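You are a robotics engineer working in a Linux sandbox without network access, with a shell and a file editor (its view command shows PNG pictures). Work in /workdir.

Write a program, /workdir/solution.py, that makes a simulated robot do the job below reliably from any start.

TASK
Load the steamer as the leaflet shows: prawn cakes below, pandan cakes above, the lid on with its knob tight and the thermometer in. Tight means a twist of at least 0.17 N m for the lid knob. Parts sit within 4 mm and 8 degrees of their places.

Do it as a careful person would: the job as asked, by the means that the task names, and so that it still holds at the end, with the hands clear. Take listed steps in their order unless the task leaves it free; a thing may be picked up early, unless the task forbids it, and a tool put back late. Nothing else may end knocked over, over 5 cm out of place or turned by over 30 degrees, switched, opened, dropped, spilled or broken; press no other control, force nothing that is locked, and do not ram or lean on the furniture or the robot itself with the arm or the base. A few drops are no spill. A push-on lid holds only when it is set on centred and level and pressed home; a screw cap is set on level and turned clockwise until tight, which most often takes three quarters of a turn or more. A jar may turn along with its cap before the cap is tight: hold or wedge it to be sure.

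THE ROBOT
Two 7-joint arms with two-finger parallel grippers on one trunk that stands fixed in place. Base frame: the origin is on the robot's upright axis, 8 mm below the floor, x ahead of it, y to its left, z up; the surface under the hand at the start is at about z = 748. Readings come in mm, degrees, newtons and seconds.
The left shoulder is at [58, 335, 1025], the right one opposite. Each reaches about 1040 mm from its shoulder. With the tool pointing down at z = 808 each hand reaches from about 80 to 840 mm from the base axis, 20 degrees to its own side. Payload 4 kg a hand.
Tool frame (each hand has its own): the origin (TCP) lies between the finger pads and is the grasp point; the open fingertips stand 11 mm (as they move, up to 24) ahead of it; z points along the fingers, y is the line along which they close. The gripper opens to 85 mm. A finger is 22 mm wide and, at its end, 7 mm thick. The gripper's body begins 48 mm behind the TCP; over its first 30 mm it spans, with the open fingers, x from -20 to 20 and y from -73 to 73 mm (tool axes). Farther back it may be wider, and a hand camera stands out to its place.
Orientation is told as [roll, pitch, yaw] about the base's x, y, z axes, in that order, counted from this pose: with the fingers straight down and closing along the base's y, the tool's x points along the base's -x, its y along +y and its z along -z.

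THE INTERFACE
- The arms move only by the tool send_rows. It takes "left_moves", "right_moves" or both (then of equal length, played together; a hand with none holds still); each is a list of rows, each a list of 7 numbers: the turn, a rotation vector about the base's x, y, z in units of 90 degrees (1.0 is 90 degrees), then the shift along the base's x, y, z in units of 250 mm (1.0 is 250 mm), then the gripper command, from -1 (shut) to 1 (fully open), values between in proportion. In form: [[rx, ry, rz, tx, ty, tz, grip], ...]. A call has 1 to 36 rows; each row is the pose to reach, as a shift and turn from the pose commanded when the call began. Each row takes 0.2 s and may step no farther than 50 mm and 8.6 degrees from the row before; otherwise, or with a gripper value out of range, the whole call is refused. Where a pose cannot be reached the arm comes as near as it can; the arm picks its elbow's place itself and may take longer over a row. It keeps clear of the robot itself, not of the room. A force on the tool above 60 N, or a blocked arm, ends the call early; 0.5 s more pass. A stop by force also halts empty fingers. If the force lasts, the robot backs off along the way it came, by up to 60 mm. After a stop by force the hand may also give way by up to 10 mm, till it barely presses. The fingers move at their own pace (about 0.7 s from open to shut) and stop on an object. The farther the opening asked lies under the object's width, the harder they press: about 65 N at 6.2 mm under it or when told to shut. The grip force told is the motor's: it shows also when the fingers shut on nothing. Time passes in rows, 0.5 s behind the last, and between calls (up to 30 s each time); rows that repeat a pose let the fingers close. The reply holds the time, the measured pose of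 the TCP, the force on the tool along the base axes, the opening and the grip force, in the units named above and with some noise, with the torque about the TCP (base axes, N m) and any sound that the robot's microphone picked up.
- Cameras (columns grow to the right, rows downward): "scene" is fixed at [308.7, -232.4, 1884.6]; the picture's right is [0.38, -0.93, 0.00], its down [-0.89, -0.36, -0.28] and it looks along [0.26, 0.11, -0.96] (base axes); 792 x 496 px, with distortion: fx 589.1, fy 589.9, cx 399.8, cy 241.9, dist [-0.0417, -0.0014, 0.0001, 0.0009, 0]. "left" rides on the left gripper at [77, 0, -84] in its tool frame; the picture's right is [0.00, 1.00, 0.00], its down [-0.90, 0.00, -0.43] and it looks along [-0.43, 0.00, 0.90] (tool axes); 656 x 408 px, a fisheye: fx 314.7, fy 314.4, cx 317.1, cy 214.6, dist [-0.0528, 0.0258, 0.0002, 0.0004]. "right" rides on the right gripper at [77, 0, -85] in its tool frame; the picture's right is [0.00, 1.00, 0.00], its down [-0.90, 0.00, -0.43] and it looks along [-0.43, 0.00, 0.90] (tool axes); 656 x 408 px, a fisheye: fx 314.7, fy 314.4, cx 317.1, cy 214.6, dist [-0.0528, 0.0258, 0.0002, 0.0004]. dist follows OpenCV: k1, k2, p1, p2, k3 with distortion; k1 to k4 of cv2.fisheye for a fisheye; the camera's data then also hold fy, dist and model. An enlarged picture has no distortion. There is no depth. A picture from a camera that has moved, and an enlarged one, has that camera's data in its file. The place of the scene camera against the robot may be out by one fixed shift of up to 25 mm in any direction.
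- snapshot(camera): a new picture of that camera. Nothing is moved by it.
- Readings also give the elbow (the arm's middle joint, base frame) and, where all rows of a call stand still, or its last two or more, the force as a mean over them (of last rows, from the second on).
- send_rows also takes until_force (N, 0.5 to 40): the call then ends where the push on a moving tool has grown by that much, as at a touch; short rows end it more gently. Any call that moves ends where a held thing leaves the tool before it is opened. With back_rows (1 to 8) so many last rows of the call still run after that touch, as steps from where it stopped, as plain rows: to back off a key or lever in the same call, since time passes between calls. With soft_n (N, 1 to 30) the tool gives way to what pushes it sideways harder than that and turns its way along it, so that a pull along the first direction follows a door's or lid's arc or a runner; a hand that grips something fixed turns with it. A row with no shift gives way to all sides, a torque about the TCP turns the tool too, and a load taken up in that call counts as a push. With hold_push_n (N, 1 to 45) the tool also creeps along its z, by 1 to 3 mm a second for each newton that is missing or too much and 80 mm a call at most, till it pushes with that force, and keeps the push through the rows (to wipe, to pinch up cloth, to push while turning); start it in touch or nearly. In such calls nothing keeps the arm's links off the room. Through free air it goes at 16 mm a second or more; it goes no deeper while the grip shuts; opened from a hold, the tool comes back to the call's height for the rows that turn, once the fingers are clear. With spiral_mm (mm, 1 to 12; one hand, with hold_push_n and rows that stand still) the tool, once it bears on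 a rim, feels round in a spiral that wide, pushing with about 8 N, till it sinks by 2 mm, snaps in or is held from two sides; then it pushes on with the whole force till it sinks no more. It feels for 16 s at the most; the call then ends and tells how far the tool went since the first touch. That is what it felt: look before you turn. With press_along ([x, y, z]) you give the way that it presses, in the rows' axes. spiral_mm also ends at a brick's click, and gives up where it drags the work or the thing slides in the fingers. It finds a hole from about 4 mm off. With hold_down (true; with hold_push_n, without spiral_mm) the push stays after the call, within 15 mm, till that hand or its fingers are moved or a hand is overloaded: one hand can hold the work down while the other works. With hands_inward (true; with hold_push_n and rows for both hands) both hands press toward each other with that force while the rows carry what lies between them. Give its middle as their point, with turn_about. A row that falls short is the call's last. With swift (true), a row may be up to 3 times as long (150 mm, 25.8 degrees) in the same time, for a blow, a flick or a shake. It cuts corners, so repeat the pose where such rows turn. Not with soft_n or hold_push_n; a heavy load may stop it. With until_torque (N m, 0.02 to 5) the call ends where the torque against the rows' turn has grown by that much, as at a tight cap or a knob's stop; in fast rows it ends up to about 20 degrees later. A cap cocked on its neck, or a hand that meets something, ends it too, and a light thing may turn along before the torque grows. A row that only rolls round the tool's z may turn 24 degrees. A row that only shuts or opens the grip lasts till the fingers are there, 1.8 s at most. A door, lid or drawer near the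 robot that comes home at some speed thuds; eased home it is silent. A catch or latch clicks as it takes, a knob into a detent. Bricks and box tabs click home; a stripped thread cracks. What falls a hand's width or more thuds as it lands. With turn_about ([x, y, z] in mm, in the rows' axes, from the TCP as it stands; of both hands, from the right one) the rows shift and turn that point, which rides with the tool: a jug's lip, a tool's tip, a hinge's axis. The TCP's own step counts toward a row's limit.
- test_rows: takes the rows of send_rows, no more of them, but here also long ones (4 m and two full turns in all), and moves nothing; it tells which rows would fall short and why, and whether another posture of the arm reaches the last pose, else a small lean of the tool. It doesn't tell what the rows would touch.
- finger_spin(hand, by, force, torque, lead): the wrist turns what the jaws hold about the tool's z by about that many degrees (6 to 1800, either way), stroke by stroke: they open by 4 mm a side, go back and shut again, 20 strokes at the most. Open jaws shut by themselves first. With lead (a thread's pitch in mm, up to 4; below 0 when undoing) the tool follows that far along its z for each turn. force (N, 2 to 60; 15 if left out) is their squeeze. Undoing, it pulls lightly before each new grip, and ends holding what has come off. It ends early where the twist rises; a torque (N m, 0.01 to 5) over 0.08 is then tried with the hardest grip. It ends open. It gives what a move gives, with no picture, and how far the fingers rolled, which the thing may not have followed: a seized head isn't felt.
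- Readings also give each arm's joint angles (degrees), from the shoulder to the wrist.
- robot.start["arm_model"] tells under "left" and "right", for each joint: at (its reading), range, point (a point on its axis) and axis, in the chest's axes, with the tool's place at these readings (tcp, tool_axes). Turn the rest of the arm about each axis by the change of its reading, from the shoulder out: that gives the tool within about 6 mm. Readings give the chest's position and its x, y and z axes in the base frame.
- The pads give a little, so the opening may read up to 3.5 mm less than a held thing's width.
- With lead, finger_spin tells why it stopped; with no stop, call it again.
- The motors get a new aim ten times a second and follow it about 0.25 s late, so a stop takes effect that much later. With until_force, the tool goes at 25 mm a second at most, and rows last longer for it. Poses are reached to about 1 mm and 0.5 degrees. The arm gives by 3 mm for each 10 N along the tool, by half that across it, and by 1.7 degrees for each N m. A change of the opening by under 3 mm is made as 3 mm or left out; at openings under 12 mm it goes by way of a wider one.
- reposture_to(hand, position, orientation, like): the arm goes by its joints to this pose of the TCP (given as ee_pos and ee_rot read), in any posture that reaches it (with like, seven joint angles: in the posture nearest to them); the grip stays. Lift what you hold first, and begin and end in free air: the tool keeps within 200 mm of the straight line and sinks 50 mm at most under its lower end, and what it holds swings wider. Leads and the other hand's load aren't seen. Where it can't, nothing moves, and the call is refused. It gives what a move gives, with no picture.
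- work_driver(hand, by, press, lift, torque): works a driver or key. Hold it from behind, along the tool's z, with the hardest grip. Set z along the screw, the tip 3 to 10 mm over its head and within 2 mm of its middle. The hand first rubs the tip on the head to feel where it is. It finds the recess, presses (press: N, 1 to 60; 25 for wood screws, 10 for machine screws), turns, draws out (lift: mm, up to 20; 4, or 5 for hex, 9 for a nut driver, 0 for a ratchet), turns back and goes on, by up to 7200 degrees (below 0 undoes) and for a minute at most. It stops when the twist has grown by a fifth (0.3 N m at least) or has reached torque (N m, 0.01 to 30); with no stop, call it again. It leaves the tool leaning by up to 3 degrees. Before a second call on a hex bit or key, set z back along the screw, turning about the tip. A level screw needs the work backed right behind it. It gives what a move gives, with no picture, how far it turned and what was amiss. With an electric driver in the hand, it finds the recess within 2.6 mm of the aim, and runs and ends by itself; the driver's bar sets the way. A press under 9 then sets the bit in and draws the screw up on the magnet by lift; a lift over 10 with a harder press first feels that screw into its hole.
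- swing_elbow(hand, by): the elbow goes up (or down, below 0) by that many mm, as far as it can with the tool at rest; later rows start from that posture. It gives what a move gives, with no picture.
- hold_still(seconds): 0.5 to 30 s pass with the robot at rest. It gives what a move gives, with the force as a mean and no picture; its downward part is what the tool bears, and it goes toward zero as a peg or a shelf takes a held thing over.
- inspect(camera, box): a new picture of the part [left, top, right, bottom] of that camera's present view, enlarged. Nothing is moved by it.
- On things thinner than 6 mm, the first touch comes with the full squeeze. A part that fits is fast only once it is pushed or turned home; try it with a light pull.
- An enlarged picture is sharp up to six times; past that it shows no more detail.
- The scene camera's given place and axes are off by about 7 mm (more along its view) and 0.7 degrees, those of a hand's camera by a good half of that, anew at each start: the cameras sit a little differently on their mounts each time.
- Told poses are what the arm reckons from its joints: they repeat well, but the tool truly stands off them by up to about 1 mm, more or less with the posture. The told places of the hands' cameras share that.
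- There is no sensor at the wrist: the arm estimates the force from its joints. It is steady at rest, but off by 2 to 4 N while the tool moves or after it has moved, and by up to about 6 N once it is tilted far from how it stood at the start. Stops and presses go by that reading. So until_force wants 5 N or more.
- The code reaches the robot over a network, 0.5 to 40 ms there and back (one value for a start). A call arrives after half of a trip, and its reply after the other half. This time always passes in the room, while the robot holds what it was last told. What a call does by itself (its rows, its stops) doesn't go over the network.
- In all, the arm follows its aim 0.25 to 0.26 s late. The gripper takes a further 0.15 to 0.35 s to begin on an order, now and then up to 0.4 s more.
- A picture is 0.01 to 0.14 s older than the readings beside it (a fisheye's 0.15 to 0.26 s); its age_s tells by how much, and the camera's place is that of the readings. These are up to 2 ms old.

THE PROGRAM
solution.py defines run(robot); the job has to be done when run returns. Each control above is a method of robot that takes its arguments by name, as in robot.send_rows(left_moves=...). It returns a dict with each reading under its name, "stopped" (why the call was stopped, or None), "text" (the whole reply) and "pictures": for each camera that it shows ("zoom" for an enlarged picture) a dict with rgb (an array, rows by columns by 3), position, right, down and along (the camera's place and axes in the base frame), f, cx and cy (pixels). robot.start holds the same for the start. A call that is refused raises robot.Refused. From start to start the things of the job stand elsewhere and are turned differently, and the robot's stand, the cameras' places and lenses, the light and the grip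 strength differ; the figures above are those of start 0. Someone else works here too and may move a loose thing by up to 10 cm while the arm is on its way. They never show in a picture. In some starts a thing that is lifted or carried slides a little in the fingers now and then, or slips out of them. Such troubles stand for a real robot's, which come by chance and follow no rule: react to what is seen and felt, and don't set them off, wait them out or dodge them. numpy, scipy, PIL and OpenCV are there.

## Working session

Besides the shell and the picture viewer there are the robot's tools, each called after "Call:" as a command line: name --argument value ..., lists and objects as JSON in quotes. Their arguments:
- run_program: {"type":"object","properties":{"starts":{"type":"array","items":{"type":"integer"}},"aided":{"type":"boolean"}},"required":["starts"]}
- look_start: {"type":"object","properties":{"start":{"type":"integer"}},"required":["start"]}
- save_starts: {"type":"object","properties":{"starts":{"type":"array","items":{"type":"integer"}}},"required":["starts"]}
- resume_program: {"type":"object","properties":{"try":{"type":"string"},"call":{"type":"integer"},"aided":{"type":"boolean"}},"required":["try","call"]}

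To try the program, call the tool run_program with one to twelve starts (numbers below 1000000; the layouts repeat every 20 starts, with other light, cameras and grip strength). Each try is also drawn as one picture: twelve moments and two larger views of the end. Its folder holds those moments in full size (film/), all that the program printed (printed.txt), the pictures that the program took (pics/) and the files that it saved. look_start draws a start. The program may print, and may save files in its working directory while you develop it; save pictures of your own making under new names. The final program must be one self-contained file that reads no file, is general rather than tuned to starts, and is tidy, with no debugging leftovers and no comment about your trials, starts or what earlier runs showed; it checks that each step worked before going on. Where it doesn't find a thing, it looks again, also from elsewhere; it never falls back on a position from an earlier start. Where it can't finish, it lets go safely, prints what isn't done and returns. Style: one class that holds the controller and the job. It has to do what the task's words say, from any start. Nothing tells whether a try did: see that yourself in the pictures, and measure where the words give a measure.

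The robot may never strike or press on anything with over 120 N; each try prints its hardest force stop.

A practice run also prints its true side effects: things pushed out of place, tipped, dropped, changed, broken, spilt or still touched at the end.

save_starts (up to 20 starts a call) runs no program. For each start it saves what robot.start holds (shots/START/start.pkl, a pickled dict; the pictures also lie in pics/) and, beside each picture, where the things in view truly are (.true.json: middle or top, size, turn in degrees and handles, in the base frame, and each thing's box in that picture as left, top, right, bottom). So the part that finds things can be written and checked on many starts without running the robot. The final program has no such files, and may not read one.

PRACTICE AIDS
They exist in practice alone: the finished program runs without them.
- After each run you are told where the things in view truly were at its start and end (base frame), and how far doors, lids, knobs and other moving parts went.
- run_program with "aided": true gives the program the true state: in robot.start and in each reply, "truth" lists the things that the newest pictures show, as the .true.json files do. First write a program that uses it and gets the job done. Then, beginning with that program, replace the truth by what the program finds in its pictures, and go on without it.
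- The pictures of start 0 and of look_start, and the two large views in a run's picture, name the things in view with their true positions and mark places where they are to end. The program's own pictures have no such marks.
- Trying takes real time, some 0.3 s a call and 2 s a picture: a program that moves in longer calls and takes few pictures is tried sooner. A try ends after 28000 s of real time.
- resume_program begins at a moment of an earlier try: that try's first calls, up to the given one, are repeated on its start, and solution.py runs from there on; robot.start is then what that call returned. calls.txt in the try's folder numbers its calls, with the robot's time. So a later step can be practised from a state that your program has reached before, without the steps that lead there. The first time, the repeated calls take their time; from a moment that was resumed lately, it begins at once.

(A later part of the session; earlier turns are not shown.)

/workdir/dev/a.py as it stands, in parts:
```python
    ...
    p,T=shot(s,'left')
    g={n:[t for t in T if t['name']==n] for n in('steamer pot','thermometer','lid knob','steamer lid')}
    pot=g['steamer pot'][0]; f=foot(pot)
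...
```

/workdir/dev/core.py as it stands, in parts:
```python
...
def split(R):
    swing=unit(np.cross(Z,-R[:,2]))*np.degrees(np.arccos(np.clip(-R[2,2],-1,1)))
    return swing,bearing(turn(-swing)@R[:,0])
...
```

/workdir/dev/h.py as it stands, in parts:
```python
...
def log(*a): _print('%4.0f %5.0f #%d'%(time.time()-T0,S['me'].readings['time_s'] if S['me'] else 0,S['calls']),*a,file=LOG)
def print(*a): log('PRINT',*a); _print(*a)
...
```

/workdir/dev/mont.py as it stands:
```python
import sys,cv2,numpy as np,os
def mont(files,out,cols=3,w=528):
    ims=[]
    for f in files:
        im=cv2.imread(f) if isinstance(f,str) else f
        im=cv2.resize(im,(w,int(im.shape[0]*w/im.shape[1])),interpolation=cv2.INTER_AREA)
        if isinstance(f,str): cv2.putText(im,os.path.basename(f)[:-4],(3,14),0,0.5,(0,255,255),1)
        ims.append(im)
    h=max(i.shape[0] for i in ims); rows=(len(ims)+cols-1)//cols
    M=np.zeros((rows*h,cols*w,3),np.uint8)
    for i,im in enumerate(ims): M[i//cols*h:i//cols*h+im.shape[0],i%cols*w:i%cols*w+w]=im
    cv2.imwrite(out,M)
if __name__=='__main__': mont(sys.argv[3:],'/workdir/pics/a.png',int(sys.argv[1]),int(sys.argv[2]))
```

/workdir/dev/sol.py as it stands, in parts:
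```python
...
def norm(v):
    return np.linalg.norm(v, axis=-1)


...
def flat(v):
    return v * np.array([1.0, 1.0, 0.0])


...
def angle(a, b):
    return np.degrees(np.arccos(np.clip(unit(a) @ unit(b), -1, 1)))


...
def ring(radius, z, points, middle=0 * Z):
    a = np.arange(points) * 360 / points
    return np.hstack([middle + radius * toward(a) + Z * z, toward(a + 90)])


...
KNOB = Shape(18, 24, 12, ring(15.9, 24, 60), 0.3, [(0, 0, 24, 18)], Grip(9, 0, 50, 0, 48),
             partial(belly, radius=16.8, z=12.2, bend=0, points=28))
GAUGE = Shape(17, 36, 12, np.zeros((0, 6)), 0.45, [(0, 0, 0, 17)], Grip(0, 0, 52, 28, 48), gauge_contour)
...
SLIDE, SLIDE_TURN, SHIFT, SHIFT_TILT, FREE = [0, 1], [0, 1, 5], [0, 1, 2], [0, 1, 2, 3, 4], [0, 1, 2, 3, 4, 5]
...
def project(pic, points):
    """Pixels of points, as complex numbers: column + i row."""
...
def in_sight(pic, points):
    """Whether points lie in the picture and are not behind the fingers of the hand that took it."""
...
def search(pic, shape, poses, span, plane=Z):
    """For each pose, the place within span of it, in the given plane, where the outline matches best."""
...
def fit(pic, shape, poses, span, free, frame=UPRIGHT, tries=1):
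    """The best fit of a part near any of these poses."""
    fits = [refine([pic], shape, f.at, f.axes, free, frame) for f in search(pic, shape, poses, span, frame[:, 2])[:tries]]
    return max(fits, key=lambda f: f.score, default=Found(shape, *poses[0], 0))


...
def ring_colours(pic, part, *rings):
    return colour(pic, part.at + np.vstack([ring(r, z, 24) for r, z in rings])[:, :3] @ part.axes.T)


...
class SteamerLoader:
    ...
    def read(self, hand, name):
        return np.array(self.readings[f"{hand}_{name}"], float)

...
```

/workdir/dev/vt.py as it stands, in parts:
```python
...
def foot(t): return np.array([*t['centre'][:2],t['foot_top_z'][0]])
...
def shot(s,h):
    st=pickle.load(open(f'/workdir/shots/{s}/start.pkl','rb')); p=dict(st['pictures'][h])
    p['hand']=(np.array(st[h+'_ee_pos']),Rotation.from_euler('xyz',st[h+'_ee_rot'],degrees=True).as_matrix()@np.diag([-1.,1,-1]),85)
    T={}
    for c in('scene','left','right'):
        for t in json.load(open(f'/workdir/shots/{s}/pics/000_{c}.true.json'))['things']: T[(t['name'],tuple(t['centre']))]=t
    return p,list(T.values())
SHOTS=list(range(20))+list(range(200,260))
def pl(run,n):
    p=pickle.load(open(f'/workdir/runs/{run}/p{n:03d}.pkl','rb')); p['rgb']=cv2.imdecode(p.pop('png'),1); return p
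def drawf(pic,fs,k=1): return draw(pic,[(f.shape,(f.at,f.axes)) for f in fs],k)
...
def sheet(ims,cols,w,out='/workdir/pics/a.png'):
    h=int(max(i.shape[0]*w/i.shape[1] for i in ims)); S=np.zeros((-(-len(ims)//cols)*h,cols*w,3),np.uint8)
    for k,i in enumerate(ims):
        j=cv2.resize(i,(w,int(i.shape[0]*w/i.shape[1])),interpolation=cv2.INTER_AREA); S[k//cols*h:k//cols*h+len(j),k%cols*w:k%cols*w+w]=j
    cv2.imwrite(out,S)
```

```bash
cd /workdir && for s in 4 14; do echo == $s; grep -E "DEV|TRUTH|KNOB" runs/022_start$s/log.txt | cut -c12-160 | tail -16; done; grep -n "Setback\|PRINT" runs/022_start3/log.txt; awk '/STEP 5/,/STEP 6/' runs/022_start3/log.txt | cut -c12-175 | grep -E "seat|fit|locate|PRINT" | head -40
```

```text
== 4
#241 DEV 1420 [0.2 0. ] -0.8 0.09 [ 0.8 -0.2] -0.8 0.15
#242 DEV 1425 [ 0.  -0.1] -2.2 0.05 [1.5 0.6] -0.6 0.28
#244 TRUTH  [565, -29] -85 | [567, -30] -83 | [567, -31] -86 | [568, -31] -87 | [568, -31] 42
#245 DEV 1430 [ 0.1 -0.2] -2.6 0.05 [1.3 0.6] 2.3 0.27
#247 TRUTH  [565, -29] -85 | [567, -30] -83 | [567, -31] -86 | [568, -31] -87 | [568, -31] 37
#248 DEV 1435 [-0.4 -0.2] -3.1 0.08 [1.3 0.4] 1.2 0.23
#250 TRUTH  [565, -29] -85 | [567, -30] -83 | [567, -31] -86 | [568, -31] -87 | [568, -31] 32
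#251 DEV 1440 [-0.6  0.2] -2.1 0.13 [1.4 0.8] 1.1 0.25
#253 TRUTH  [565, -29] -85 | [567, -30] -83 | [567, -31] -86 | [568, -31] -87 | [568, -31] 27
#254 DEV 1445 [-1.3  0.4] -5.1 0.03 [2.1 0.7] 4.4 0.38
#256 TRUTH  [565, -29] -85 | [567, -30] -83 | [567, -31] -86 | [569, -30] -89 | [569, -30] 22
#257 DEV 1450 [-4.   1.8] -8.6 0.09 [3.1 1.4] 4.5 0.61
#259 TRUTH  [565, -29] -85 | [567, -29] -84 | [569, -30] -88 | [570, -30] -93 | [570, -30] 18
#260 DEV 1455 [-6.2  3.2] -11.7 0.03 [5.4 1.7] 9.4 0.87
#262 TRUTH  [567, -29] -86 | [570, -29] -86 | [571, -29] -89 | [572, -30] -98 | [572, -30] 13
#268 TRUTH open [570, -30] -86 | [572, -30] -86 | [574, -31] -87 | [575, -31] -93 | [575, -31] 19
== 14
#219 TRUTH  [575, 102] -84 | [576, 102] 62 | [576, 103] -83 | [577, 104] -85 | [577, 104] -135
#220 DEV 1430 [-0.7 -0. ] 2.3 0.47 [ 0.5 -0.4] 0.7 0.14
#222 TRUTH  [575, 102] -84 | [576, 102] 62 | [576, 103] -83 | [577, 104] -86 | [577, 104] -139
#223 DEV 1435 [-1.1  0.2] 1.8 0.55 [ 0.2 -0.1] 2.1 0.09
#225 TRUTH  [575, 102] -84 | [576, 102] 62 | [576, 103] -83 | [577, 104] -86 | [577, 104] -144
#226 DEV 1440 [-1.5  0.5] 1.0 0.56 [ 1.1 -0.1] 2.6 0.22
#228 TRUTH  [575, 102] -84 | [576, 102] 62 | [577, 103] -84 | [578, 104] -87 | [578, 104] -149
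#229 DEV 1445 [-1.5  0.5] 0.9 0.54 [ 1.4 -0.1] 3.7 0.11
#231 TRUTH  [575, 102] -84 | [576, 102] 62 | [577, 104] -84 | [578, 104] -88 | [578, 104] -154
#232 DEV 1450 [-2.   0.7] -0.5 0.39 [1.5 0. ] 4.6 0.31
#234 TRUTH  [575, 102] -84 | [576, 102] 62 | [577, 104] -84 | [579, 104] -89 | [578, 104] -159
#235 DEV 1455 [-4.7  1.7] -7.0 0.36 [2.8 0.5] 7.6 0.47
#237 TRUTH  [575, 102] -84 | [577, 103] 61 | [579, 104] -84 | [580, 105] -93 | [580, 104] -164
#238 DEV 1460 [-7.3  2.9] -10.7 0.35 [3.6 0.6] 8.5 0.83
#240 TRUTH  [576, 102] -84 | [578, 103] 61 | [580, 104] -85 | [581, 105] -97 | [581, 104] -168
#246 TRUTH open [578, 103] -84 | [580, 103] 61 | [582, 103] -83 | [583, 103] -90 | [583, 103] -161
178: 164   192 #107 PRINT Setback: the upper tier does not go into its place
406: 567   458 #295 PRINT The steamer is loaded.
#75     locate look_closely steamer tier [469.   -4.1 805.6] yaw 56.5 tilt 0.2 score 0.88 ERR [-0.  -0.1  0.6] yaw -0.5 ttilt 0
#77     locate look_closely steamer tier [ 538.7 -241.3  737.6] yaw 51.5 tilt 0.4 score 0.95 ERR [ 0.5 -1.2  0.6] yaw -0.5 ttilt 0
#79     fit grasp steamer tier [ 538.4 -240.5  737.6] yaw 51.4 tilt 0.0 score 0.94 ERR [ 0.4 -0.5  0.6] yaw -0.6 ttilt 0
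#85     fit in_fingers steamer tier [469.4   0.  869.3] yaw 56.4 tilt 2.4 score 0.38 ERR [ 0.3 -0.2  1.3] yaw -2.6 ttilt 1
#85     fit in_fingers steamer tier [469.8   1.1 871. ] yaw 56.5 tilt 3.5 score 0.45 ERR [1.1 1.7 3. ] yaw -2.5 ttilt 1
#86 r move<seat [391.6  47.4 898.8] h53 l4 e [ 0.4  0.1 -0. ] 0.1 F [-0.8  0.1 -2.7] M0.06 o 4.3 38.0 j [ 24  39 -42  90  32  59 -22]  
#87 r move<seat [391.6  47.7 893.5] h53 l3 e [0.4 0.4 8.7] 0.5 F [-1.1 -0.9 -1.1] M0.06 o 4.3 38.6 j [ 25  40 -42  90  32  59 -23] stopped in row 5 (right hand): th
#88 r move<seat [391.5  47.8 897.1] h53 l3 e [-0.1  0.1 -0.4] 0.7 F [-0.2  0.3 -3. ] M0.02 o 4.3 37.4 j [ 24  39 -42  91  32  59 -22]  
#89 r move<seat [392.3  47.8 898.8] h53 l4 e [-0.4  0.5 -0. ] 0.2 F [-0.7  0.2 -3.3] M-0.14 o 4.3 38.1 j [ 24  39 -42  90  32  59 -22]  
#90 r move<seat [392.5  47.  893.4] h53 l4 e [-0.2 -0.3  8.6] 0.3 F [ 0.2  0.2 -1.2] M0.04 o 4.3 38.2 j [ 24  39 -42  91  32  59 -22] stopped in row 5 (right hand):
#91 r move<seat [392.1  46.8 897.5] h53 l4 e [-0.4 -0.2  0.1] 0.7 F [ 0.   0.2 -2.7] M0.10 o 4.3 38.3 j [ 24  39 -42  91  32  59 -22]  
#92 r move<seat [391.6  48.8 899. ] h53 l4 e [-0.4  0.2  0.2] 0.5 F [ 0.2 -0.2 -2.5] M0.03 o 4.3 38.5 j [ 24  39 -42  90  31  59 -22]  
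#93 r move<seat [391.6  48.3 894.3] h53 l3 e [-0.4 -0.3  9.5] 0.3 F [ 0.  -0.4  0.2] M0.07 o 4.3 38.3 j [ 24  39 -42  91  32  59 -22] stopped in row 4 (right hand):
#94 r move<seat [392.   48.3 898.1] h53 l3 e [ 0.4  0.  -0.2] 0.8 F [-0.3 -0.6 -2. ] M0.12 o 4.3 38.2 j [ 24  39 -42  91  31  58 -22]  
#95 r move<seat [391.1  48.8 898.7] h53 l4 e [ 0.6  0.2 -0.1] 0.6 F [ 0.6 -0.9 -1.9] M0.15 o 4.3 38.5 j [ 24  39 -42  91  32  58 -22]  
#96 r move<seat [391.4  49.1 893.9] h53 l3 e [0.9 0.5 9.1] 0.1 F [ 1.1 -1.4 -1.2] M-0.08 o 4.3 38.3 j [ 25  39 -41  91  32  59 -22] stopped in row 5 (right hand): t
#97 r move<seat [390.6  49.2 897.7] h53 l3 e [-0.8  0.1 -0.2] 0.7 F [ 0.9 -0.2 -3.2] M0.02 o 4.3 38.1 j [ 24  39 -42  91  32  58 -22]  
#98 r move<seat [389.   47.3 898.9] h53 l4 e [-0.7 -0.   0.1] 0.7 F [ 0.9 -0.2 -3.1] M0.04 o 4.3 38.4 j [ 24  38 -42  92  31  58 -22]  
#99 r move<seat [389.3  47.4 894.2] h53 l4 e [-0.4  0.1  9.4] 0.6 F [-0.3 -0.9 -1.8] M0.21 o 4.3 38.2 j [ 25  39 -41  92  32  58 -23] stopped in row 5 (right hand):
#100 r move<seat [389.   47.3 897.8] h53 l4 e [-0.3 -0.1 -0.4] 0.2 F [-0.5 -1.1 -2.8] M-0.01 o 4.3 38.1 j [ 24  38 -41  92  31  58 -22]  
#101 r move<seat [390.2  46.  898.5] h53 l4 e [-0.3 -0.  -0.3] 0.3 F [-0.6 -0.7 -2.7] M0.08 o 4.3 38.5 j [ 24  39 -42  91  31  59 -22]  
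#102 r move<seat [390.   45.9 893.5] h53 l3 e [-0.5 -0.1  8.7] 0.3 F [-0.1 -0.8 -0.5] M0.26 o 4.3 39.0 j [ 24  39 -41  91  31  58 -22] stopped in row 5 (right hand)
#103 r move<seat [390.   45.8 896.9] h53 l3 e [ 0.  -0.1 -0.6] 0.2 F [-0.3 -0.7 -3.4] M0.00 o 4.3 38.8 j [ 24  39 -41  91  31  58 -22]  
#104 r move<seat [392.6  45.8 898.1] h53 l4 e [ 0.6 -0.2 -0.7] 0.3 F [-1.3  0.  -2.9] M0.11 o 4.3 38.4 j [ 24  39 -41  91  31  58 -22]  
#105 r move<seat [392.2  46.2 893. ] h53 l4 e [0.2 0.2 8.2] 0.3 F [ 0.2 -0.1 -1.6] M0.02 o 4.3 38.1 j [ 25  39 -41  91  32  58 -22] stopped in row 5 (right hand): t
#106 r move<seat [392.2  46.2 896.7] h53 l4 e [ 0.   0.  -0.3] 0.2 F [-0.1  0.1 -3.8] M0.08 o 4.3 38.3 j [ 25  39 -41  91  31  59 -22]  
#107 r move<seat [392.3  46.  917.4] h53 l4 e [ 0.1 -0.2  0.4] 0.7 F [-1.1  0.3 -3.3] M-0.04 o 4.3 38.2 j [ 24  37 -42  89  30  61 -20]  
#107 PRINT Setback: the upper tier does not go into its place
#107 TRACE ['persist', 'stack', 'carry', 'seat'] the upper tier does not go into its place
#108 TRACE ['persist', 'stack', 'carry', 'seat'] the upper tier does not go into its place
#115     locate look_closely steamer tier [469.3  -5.9 805. ] yaw 56.8 tilt 0.2 score 0.79 ERR [ 0.4 -0.9  0. ] yaw -0.2 ttilt 0
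#117     locate look_closely steamer tier [ 538.6 -242.6  737.5] yaw 47.9 tilt 0.4 score 0.95 ERR [ 0.5 -1.6  0.5] yaw -0.1 ttilt 0
#119     fit grasp steamer tier [ 538.1 -241.8  737.6] yaw 47.8 tilt 0.0 score 0.95 ERR [ 0.1 -0.8  0.6] yaw -0.2 ttilt 0
#125     fit in_fingers steamer tier [469.4  -5.  867.8] yaw 56.7 tilt 1.3 score 0.80 ERR [ 0.6 -0.4  0.8] yaw -0.3 ttilt 1
#125     fit in_fingers steamer tier [469.4  -5.  867.8] yaw 56.7 tilt 1.4 score 0.80 ERR [ 0.6 -0.4  0.8] yaw -0.3 ttilt 1
#126 r move<seat [390.7  46.2 902. ] h57 l1 e [-0.3  0.1 -0.5] 0.6 F [ 0.2  0.2 -3.1] M0.20 o 5.3 38.9 j [ 22  42 -46  87  32  65 -18]  
#127 r move<seat [391.5  45.9 891.2] h57 l0 e [ 0.5 -0.2  2.7] 0.4 F [ 0.  -0.2 -2.4] M0.06 o 5.3 38.7 j [ 22  43 -45  88  33  63 -18] stopped in row 6 (right hand)
#131     locate look_closely steamer tier [470.3  -5.7 843.3] yaw 56.6 tilt 0.3 score 0.91 ERR [ 0.2 -0.7  0.3] yaw -0.4 ttilt 0
```

```bash
cd /workdir && grep -H "locate.*lid knob" runs/02*/log.txt runs/01[5-9]*/log.txt | sed -E 's/runs\///; s/log.txt: *[0-9]+ +[0-9]+//; s/ +/ /g; s/lid knob//' | awk '{print}' | grep -v "examine" | cut -c1-130 | head -60; grep -H "in_fingers lid knob" runs/02*/log.txt | sed -E 's/runs\///; s/log.txt: *[0-9]+ +[0-9]+//; s/ +/ /g; s/lid knob//' | cut -c1-130
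```

```text
020_start0/ #337 locate knob_on  [636.8 -24.7 934.8] yaw 0.0 tilt 0.0 score 0.00 ERR [-111.2 406.3 186.8] yaw 0.0 ttilt 0
020_start0/ #341 locate look_closely  [ 748.1 -431.2 748.3] yaw 0.0 tilt 0.0 score 0.94 ERR [ 0.1 -0.2 0.3] yaw 0.0 ttilt 0
020_start0/ #381 locate knob_on  [634.7 -21.4 934.8] yaw 0.0 tilt 0.0 score 0.18 ERR [-116.3 412.6 186.8] yaw 0.0 ttilt 0
020_start0/ #383 locate look_closely  [ 751. -433.6 748.3] yaw 0.0 tilt 0.0 score 0.91 ERR [0. 0.4 0.3] yaw 0.0 ttilt 0
020_start0/ #424 locate knob_on  [634.1 -24.4 934.8] yaw 0.0 tilt 0.0 score 0.30 ERR [-120.9 427.6 186.8] yaw 0.0 ttilt 0
020_start0/ #426 locate look_closely  [ 755.1 -451.3 748.3] yaw 0.0 tilt 0.0 score 0.92 ERR [0.1 0.7 0.3] yaw 0.0 ttilt 0
020_start0/ #443 locate knob_on  [639.7 -21.5 934.6] yaw 0.0 tilt 0.0 score 0.93 ERR [ 0.7 -0.5 -1.4] yaw 0.0 ttilt 0
020_start2/ #314 locate knob_on  [512.4 -79.3 919. ] yaw 0.0 tilt 0.0 score 0.00 ERR [-67.6 496.7 187. ] yaw 0.0 ttilt 0
020_start2/ #318 locate look_closely  [ 581. -575.2 732.5] yaw 0.0 tilt 0.0 score 0.98 ERR [1. 0.8 0.5] yaw 0.0 ttilt 0
020_start2/ #358 locate knob_on  [518.3 -69. 919. ] yaw 0.0 tilt 0.0 score 0.31 ERR [-63.7 508. 187. ] yaw 0.0 ttilt 0
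020_start2/ #360 locate look_closely  [ 582.8 -576.3 732.5] yaw 0.0 tilt 0.0 score 0.98 ERR [0.8 0.7 0.5] yaw 0.0 ttilt 0
020_start2/ #377 locate knob_on  [513.2 -74.9 919.1] yaw 0.0 tilt 0.0 score 0.91 ERR [ 0.2 0.1 -0.9] yaw 0.0 ttilt 0
020_start3/ #269 locate knob_on  [471.2 2.4 923.6] yaw 0.0 tilt 0.0 score 0.00 ERR [-241.8 337.4 186.6] yaw 0.0 ttilt 0
020_start3/ #273 locate look_closely  [ 712.5 -336.4 737.1] yaw 0.0 tilt 0.0 score 0.84 ERR [-0.5 -1.4 0.1] yaw 0.0 ttilt 0
020_start3/ #290 locate knob_on  [470.7 -3.7 923.6] yaw 0.0 tilt 0.0 score 0.92 ERR [ 0.7 -0.7 -1.4] yaw 0.0 ttilt 0
020_start4/ #287 locate knob_on  [557.6 -28.6 923.5] yaw 0.0 tilt 0.0 score 0.17 ERR [-85.4 367.4 187.5] yaw 0.0 ttilt 0
020_start4/ #291 locate look_closely  [ 641.9 -395.4 737. ] yaw 0.0 tilt 0.0 score 0.00 ERR [-1.1 0.6 1. ] yaw 0.0 ttilt 0
020_start4/ #293 locate look_closely  [ 625.7 -212.5 737. ] yaw 0.0 tilt 0.0 score 0.00 ERR [-17.3 183.5 1. ] yaw 0.0 ttilt 0
020_start4/ #300 locate look_closely  [ 642.1 -395.6 737. ] yaw 0.0 tilt 0.0 score 0.92 ERR [-0.9 0.4 1. ] yaw 0.0 ttilt 0
020_start4/ #317 locate knob_on  [563. -31.3 923.8] yaw 0.0 tilt 0.0 score 0.96 ERR [ 0. -0.3 -0.2] yaw 0.0 ttilt 0
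021_start0/ #106 locate knob_on  [634. -26.4 934.7] yaw 0.0 tilt 0.0 score 0.16 ERR [-114. 404.6 186.7] yaw 0.0 ttilt 0
021_start0/ #110 locate look_closely  [ 747.4 -431.7 748.2] yaw 0.0 tilt 0.0 score 0.93 ERR [-0.6 -0.7 0.2] yaw 0.0 ttilt 0
021_start0/ #127 locate knob_on  [639.2 -22. 934.3] yaw 0.0 tilt 0.0 score 0.78 ERR [ 0.2 -0. -1.7] yaw 0.0 ttilt 0
021_start14/ #109 locate knob_on  [569.6 108. 917.4] yaw 0.0 tilt 0.0 score 0.00 ERR [-231.4 417. 186.4] yaw 0.0 ttilt 0
021_start14/ #113 locate look_closely  [ 800.6 -308. 730.9] yaw 0.0 tilt 0.0 score 0.95 ERR [-0.4 1. -0.1] yaw 0.0 ttilt 0
021_start14/ #130 locate knob_on  [573.5 103.8 917.4] yaw 0.0 tilt 0.0 score 0.72 ERR [-0.5 0.8 -1.6] yaw 0.0 ttilt 0
021_start3/ #116 locate knob_on  [474.3 -10.3 923.7] yaw 0.0 tilt 0.0 score 0.00 ERR [-238.7 324.7 186.7] yaw 0.0 ttilt 0
021_start3/ #120 locate look_closely  [ 712.7 -336.3 737.2] yaw 0.0 tilt 0.0 score 0.87 ERR [-0.3 -1.3 0.2] yaw 0.0 ttilt 0
021_start3/ #137 locate knob_on  [469.7 -5.2 923.7] yaw 0.0 tilt 0.0 score 0.85 ERR [ 0.7 -1.2 -1.3] yaw 0.0 ttilt 0
021_start4/ #152 locate knob_on  [559.8 -29. 923.2] yaw 0.0 tilt 0.0 score 0.14 ERR [-83.2 367. 187.2] yaw 0.0 ttilt 0
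021_start4/ #156 locate look_closely  [ 642.2 -395.5 736.7] yaw 0.0 tilt 0.0 score 0.00 ERR [-0.8 0.5 0.7] yaw 0.0 ttilt 0
021_start4/ #158 locate look_closely  [ 626.7 -210.6 736.7] yaw 0.0 tilt 0.0 score 0.00 ERR [-16.3 185.4 0.7] yaw 0.0 ttilt 0
021_start4/ #160 locate look_closely  [ 646.3 -458.4 736.7] yaw 0.0 tilt 0.0 score 0.00 ERR [ 3.3 -62.4 0.7] yaw 0.0 ttilt 0
021_start4/ #164 locate look_closely  [ 508.5 -970.1 736.7] yaw 0.0 tilt 0.0 score 0.00 ERR [-134.5 -574.1 0.7] yaw 0.0 ttilt 0
021_start4/ #168 locate look_closely  [ 642.4 -395.9 736.7] yaw 0.0 tilt 0.0 score 0.92 ERR [-0.6 0.1 0.7] yaw 0.0 ttilt 0
021_start4/ #185 locate knob_on  [565.4 -28.9 923.7] yaw 0.0 tilt 0.0 score 0.87 ERR [ 0.4 0.1 -0.3] yaw 0.0 ttilt 0
022_start0/ #123 locate knob_on  [634.2 -23.8 934.6] yaw 0.0 tilt 0.0 score 0.00 ERR [-113.8 407.2 186.6] yaw 0.0 ttilt 0
022_start0/ #127 locate look_closely  [ 747.9 -430.9 748.1] yaw 0.0 tilt 0.0 score 0.92 ERR [-0.1 0.1 0.1] yaw 0.0 ttilt 0
022_start0/ #144 locate knob_on  [639.8 -20.6 935.1] yaw 0.0 tilt 0.0 score 0.87 ERR [-0.2 -0.6 -0.9] yaw 0.0 ttilt 0
022_start14/ #109 locate knob_on  [570.2 109.1 918. ] yaw 0.0 tilt 0.0 score 0.00 ERR [-230.8 418.1 187. ] yaw 0.0 ttilt 0
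022_start14/ #113 locate look_closely  [ 801.3 -307.9 731.5] yaw 0.0 tilt 0.0 score 0.93 ERR [0.3 1.1 0.5] yaw 0.0 ttilt 0
022_start14/ #130 locate knob_on  [575.5 104.9 918.3] yaw 0.0 tilt 0.0 score 0.67 ERR [-0.5 -0.1 -0.7] yaw 0.0 ttilt 0
022_start3/ #158 locate knob_on  [472. -11.9 924.1] yaw 0.0 tilt 0.0 score 0.00 ERR [-241. 323.1 187.1] yaw 0.0 ttilt 0
022_start3/ #162 locate look_closely  [ 712.8 -336.6 737.6] yaw 0.0 tilt 0.0 score 0.83 ERR [-0.2 -1.6 0.6] yaw 0.0 ttilt 0
022_start3/ #179 locate knob_on  [467.3 -5.8 923.5] yaw 0.0 tilt 0.0 score 0.92 ERR [ 0.3 -0.8 -1.5] yaw 0.0 ttilt 0
022_start4/ #124 locate knob_on  [559.6 -28.6 923.2] yaw 0.0 tilt 0.0 score 0.12 ERR [-83.4 367.4 187.2] yaw 0.0 ttilt 0
022_start4/ #128 locate look_closely  [ 642.7 -395.8 736.7] yaw 0.0 tilt 0.0 score 0.00 ERR [-0.3 0.2 0.7] yaw 0.0 ttilt 0
022_start4/ #130 locate look_closely  [ 627.4 -214.1 736.7] yaw 0.0 tilt 0.0 score 0.00 ERR [-15.6 181.9 0.7] yaw 0.0 ttilt 0
022_start4/ #134 locate look_closely  [ 508.5 -973.4 736.7] yaw 0.0 tilt 0.0 score 0.00 ERR [-134.5 -577.4 0.7] yaw 0.0 ttilt 0
022_start4/ #138 locate look_closely  [ 642.4 -395.9 736.7] yaw 0.0 tilt 0.0 score 0.90 ERR [-0.6 0.1 0.7] yaw 0.0 ttilt 0
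022_start4/ #155 locate knob_on  [566.3 -31.3 923.9] yaw 0.0 tilt 0.0 score 0.93 ERR [ 0.3 -0.3 -0.1] yaw 0.0 ttilt 0
021_start0/ #119 fit in_fingers  [639.2 -20.6 962.4] yaw 36.2 tilt 1.0 score 0.82 ERR [ 1.1 0.3 -0.6] yaw 0.0 ttilt 0
021_start0/ #119 fit in_fingers  [637.8 -21.2 967. ] yaw 36.6 tilt 14.0 score 0.83 ERR [2.4 1. 3.7] yaw 0.0 ttilt 0
021_start14/ #122 fit in_fingers  [573.3 104. 944.9] yaw 72.1 tilt 0.4 score 0.86 ERR [ 0.3 1. -0.1] yaw 0.0 ttilt 0
021_start14/ #122 fit in_fingers  [573.3 104. 944.9] yaw 72.1 tilt 0.4 score 0.86 ERR [ 0.3 1. -0.1] yaw 0.0 ttilt 0
021_start3/ #129 fit in_fingers  [470.1 -3.8 950.9] yaw 119.6 tilt 1.1 score 0.84 ERR [ 1. 0.1 -0.1] yaw 0.0 ttilt 1
021_start3/ #129 fit in_fingers  [470.1 -3.8 950.9] yaw 119.6 tilt 1.1 score 0.84 ERR [ 1. 0.1 -0.1] yaw 0.0 ttilt 1
021_start4/ #177 fit in_fingers  [566.5 -28.5 950.6] yaw 95.7 tilt 0.6 score 0.86 ERR [ 0.4 0.4 -0.4] yaw 0.0 ttilt 0
021_start4/ #177 fit in_fingers  [566.5 -28.5 950.6] yaw 95.7 tilt 0.6 score 0.86 ERR [ 0.4 0.4 -0.4] yaw 0.0 ttilt 0
022_start0/ #136 fit in_fingers  [640.9 -20. 962.9] yaw 83.7 tilt 1.0 score 0.82 ERR [ 0.7 -0. -0.1] yaw 0.0 ttilt 0
022_start0/ #136 fit in_fingers  [641.5 -19.7 963.6] yaw 83.7 tilt 1.9 score 0.85 ERR [1.1 0.2 0.6] yaw 0.0 ttilt 0
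022_start14/ #122 fit in_fingers  [575.1 104.7 946.2] yaw 95.8 tilt 0.7 score 0.85 ERR [1. 0.7 1.2] yaw 0.0 ttilt 0
022_start14/ #122 fit in_fingers  [575.5 105. 946.7] yaw 95.8 tilt 1.6 score 0.86 ERR [1.2 0.9 1.6] yaw 0.0 ttilt 0
022_start3/ #171 fit in_fingers  [468. -5.8 950.2] yaw 35.8 tilt 0.5 score 0.84 ERR [ 1. -0.9 -0.8] yaw 0.0 ttilt 0
022_start3/ #171 fit in_fingers  [468.7 -5.4 950.8] yaw 35.8 tilt 1.2 score 0.83 ERR [ 1.5 -0.6 -0.2] yaw 0.0 ttilt 0
022_start4/ #147 fit in_fingers  [565.9 -30.7 950.6] yaw 95.8 tilt 0.6 score 0.85 ERR [ 0.8 0.2 -0.4] yaw 0.0 ttilt 0
022_start4/ #147 fit in_fingers  [565.9 -30.7 950.6] yaw 95.8 tilt 0.6 score 0.85 ERR [ 0.9 0.2 -0.4] yaw 0.0 ttilt 0
```

```bash
cd /workdir/dev && cat > a.py <<'E'
from vt import *
import re
ims=[]
for run in ('022_start4','022_start3','021_start4'):
    L=open(f'../runs/{run}/log.txt').read().split('\n'); n=None
    for l in L:
        if ' PIC ' in l: n=int(l.split('PIC')[1].split()[0])
        if 'locate look_closely lid knob' in l:
            p=pl(run,n); at=np.array(re.search(r'knob \[(.*?)\]',l).group(1).split(),float)
            k=fit(p,KNOB,[(at,UPRIGHT)],10,SLIDE)
            print(run,n,'%.2f'%k.score,[np.median(ring_colours(p,k,r),0) for r in((10,24),(14,24),(17,22),(35,0))])
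            ims.append(drawf(p,[k]))
sheet(ims[:8],4,240)
E
python3 a.py
```

```text
022_start4 46 0.92 [array([4.19, 4.18, 4.18]), array([4.03, 4.04, 4.03]), array([3.95, 3.69, 3.26]), array([4.31, 4.16, 3.92])]
022_start4 47 0.23 [array([3.99, 3.75, 3.24]), array([4.02, 3.82, 3.37]), array([4.06, 3.83, 3.33]), array([4.08, 3.84, 3.33])]
022_start4 49 0.25 [array([4.71, 4.6 , 4.46]), array([4.44, 4.31, 4.15]), array([4.27, 4.12, 3.87]), array([4.62, 4.47, 4.22])]
022_start4 51 0.90 [array([4.24, 4.25, 4.24]), array([4.17, 4.17, 4.16]), array([4.05, 3.78, 3.37]), array([4.44, 4.29, 4.04])]
022_start3 51 0.82 [array([3.68, 3.64, 3.5 ]), array([3.66, 3.6 , 3.48]), array([4.14, 3.8 , 3.43]), array([4.87, 4.6 , 4.27])]
021_start4 52 0.92 [array([4.26, 4.26, 4.27]), array([4.17, 4.19, 4.19]), array([4.02, 3.77, 3.35]), array([4.4 , 4.23, 3.99])]
021_start4 53 0.24 [array([3.82, 3.6 , 3.09]), array([3.84, 3.64, 3.16]), array([3.9 , 3.68, 3.22]), array([3.89, 3.65, 3.14])]
021_start4 54 0.25 [array([5.28, 5.1 , 4.8 ]), array([5.27, 5.08, 4.78]), array([5.22, 5.03, 4.7 ]), array([4.54, 4.39, 4.17])]
021_start4 56 0.25 [array([4.78, 4.66, 4.53]), array([4.52, 4.4 , 4.23]), array([4.34, 4.17, 3.92]), array([4.67, 4.52, 4.34])]
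021_start4 58 0.92 [array([4.04, 4.05, 4.05]), array([4.01, 4.02, 4.01]), array([3.85, 3.6 , 3.14]), array([4.25, 4.09, 3.84])]
```

View /workdir/pics/a.png

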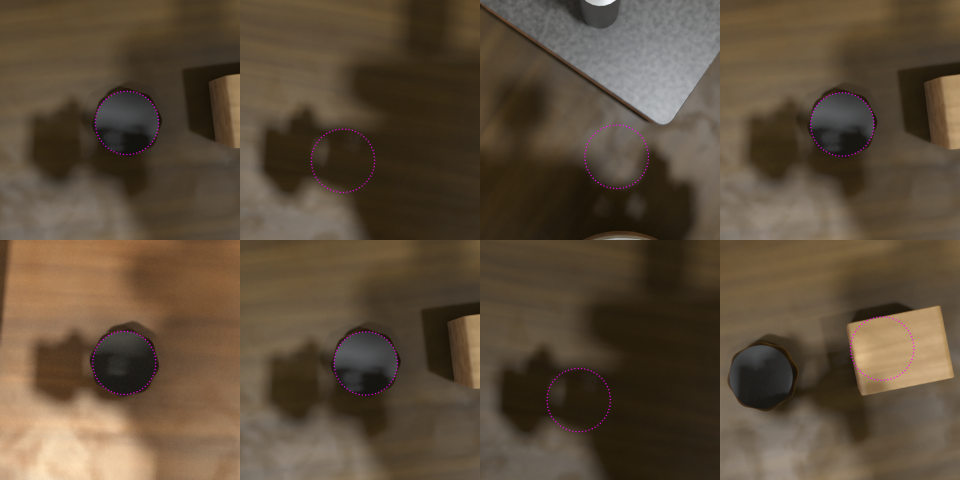

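```bash
cd /workdir/dev && cat > a.py <<'E'
from vt import *
R={'lid knob':[],'thermometer':[]}; ims=[]
def one(p,T,tag):
    for n in R:
        for t in T:
            if t['name']!=n or (n=='thermometer' and t['tilt']!=180) or t['foot_top_z'][0]>760: continue
            at=foot(t); eye=p['position']
            if n=='thermometer': at=at+flat(eye-at)*12/(eye[2]-at[2]-12)
            if not in_sight(p,at+ring(36,10,8)[:,:3]).all() or angle(Z,eye-at)>50 or norm(eye-at)>480: continue
            k=fit(p,KNOB,[(at,UPRIGHT)],12,SLIDE)
            top=ring_colours(p,k,(13,24),(8,24)); ar=ring_colours(p,k,(35,0))
            g=fit(p,GAUGE,[(k.at+Z*6,UPRIGHT)],15,SLIDE)
            R[n].append([angle(Z,eye-at),p['f']/norm(eye-at),k.score,g.score,np.median(top[:,0])-np.median(ar[:,0]),np.percentile(top[:,0],25)-np.median(ar[:,0]),np.median(top[:,0]-top[:,2])])
            if n=='thermometer' and k.score>.45 and len(ims)<12:
                u=project(p,at+Z*24); h=int(40*p['f']/norm(eye-at)); c=p['rgb'][max(0,int(u.imag)-h):int(u.imag)+h,max(0,int(u.real)-h):int(u.real)+h,::-1]; ims.append(c)
for f in sorted(glob.glob('../runs/02[0-2]*/p*.pkl')):
    run,n=f.split('/')[2],int(f[-7:-4]); p=pl(run,n)
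    if p['truth']: one(p,p['truth'],f)
for s in SHOTS: one(*shot(s,'right'),s)
for n in R:
    A=np.array(R[n]); print(n,len(A)); print(np.percentile(A,[0,2,10,50,90,98,100],axis=0))
    print('k-g',np.percentile(A[:,2]-A[:,3],[0,2,10,50,90,98,100]))
    print(A[(A[:,0]<12)&(A[:,1]>2)][:8])
sheet(ims,6,150)
E
time python3 a.py
```

```text
lid knob 186
[[ 0.37  0.66  0.71  0.26 -1.53 -1.59 -0.03]
 [ 0.66  0.66  0.76  0.41 -1.21 -1.44 -0.01]
 [ 1.19  0.7   0.81  0.47 -0.98 -1.14 -0.01]
 [22.97  0.77  0.88  0.57 -0.76 -0.85  0.11]
 [32.1   4.92  0.92  0.88 -0.25 -0.45  0.16]
 [40.19  6.16  0.94  0.91 -0.16 -0.28  0.24]
 [46.33  6.19  0.97  0.97 -0.11 -0.24  0.3 ]]
k-g [-0.06 -0.03 -0.    0.33  0.4   0.48  0.67]
[[ 1.8   4.9   0.94  0.91 -0.49 -0.72  0.11]
 [ 0.75  4.89  0.91  0.9  -0.58 -1.02  0.11]
 [ 5.28  6.1   0.9   0.81 -0.76 -0.88  0.13]
 [ 4.37  4.87  0.92  0.88 -0.52 -0.64  0.11]
 [ 1.09  4.91  0.97  0.97 -0.66 -0.86  0.03]
 [ 1.58  4.9   0.97  0.96 -0.7  -0.9   0.04]
 [ 1.    4.9   0.83  0.82 -1.17 -1.26  0.16]
 [ 1.04  4.94  0.94  0.86 -0.11 -0.45  0.  ]]
thermometer 89
[[11.04  0.66  0.12  0.03 -0.26 -0.33 -0.11]
 [11.19  0.66  0.18  0.05 -0.19 -0.25 -0.1 ]
 [14.4   0.66  0.32  0.25 -0.17 -0.24 -0.01]
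 [26.51  0.82  0.82  0.72  0.27  0.06  0.06]
 [35.12  1.25  0.9   0.83  0.5   0.27  0.25]
 [36.25  1.29  0.92  0.91  0.6   0.41  0.27]
 [41.8   1.63  0.94  0.92  0.63  0.52  0.27]]
k-g [-0.12 -0.06 -0.02  0.12  0.2   0.33  0.36]
[]
real	0m19.085s
user	0m33.895s
sys	0m0.759s
```

```bash
cd /workdir/dev && cat >> a.py <<'E'
A=np.array(R['thermometer']); A=A[A[:,2]>.4]; print(A[np.argsort(A[:,4])][:12])
E
python3 a.py | tail -12; cd ..; grep -H "locate look_closely thermometer" runs/*/log.txt | sed -E 's/runs\///; s/log.txt: *[0-9]+ +[0-9]+//; s/ +/ /g' | cut -c1-160
```

```text
[[35.52  0.68  0.87  0.57 -0.26 -0.33  0.17]
 [35.63  0.67  0.78  0.64 -0.19 -0.26  0.27]
 [35.02  0.66  0.76  0.59 -0.19 -0.25  0.25]
 [34.89  0.66  0.8   0.52 -0.17 -0.23  0.24]
 [35.01  0.66  0.75  0.56 -0.17 -0.25  0.25]
 [34.85  0.66  0.75  0.62 -0.17 -0.25  0.27]
 [34.91  0.66  0.74  0.55 -0.17 -0.25  0.25]
 [35.07  0.66  0.81  0.49 -0.17 -0.24  0.25]
 [34.92  0.66  0.79  0.6  -0.17 -0.25  0.27]
 [34.94  0.66  0.77  0.61 -0.17 -0.24  0.27]
 [34.9   0.66  0.79  0.56 -0.17 -0.24  0.25]
 [34.94  0.66  0.77  0.6  -0.17 -0.25  0.25]]
020_start2/ #483 locate look_closely thermometer [ 934.2 -230.8 749.5] yaw -96.1 tilt 90.0 score 0.21 ERR [208.6 213.2 7.5] yaw 0.0 ttilt 62
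020_start2/ #485 locate look_closely thermometer [ 711.2 -454.9 750.3] yaw 167.1 tilt 62.0 score 0.83 ERR [0.1 1.1 1.3] yaw 0.0 ttilt 62
020_start2/ #505 locate look_closely thermometer [ 714.3 -449.2 750.3] yaw 155.9 tilt 62.0 score 0.83 ERR [0.4 0.4 1.3] yaw 0.0 ttilt 62
```

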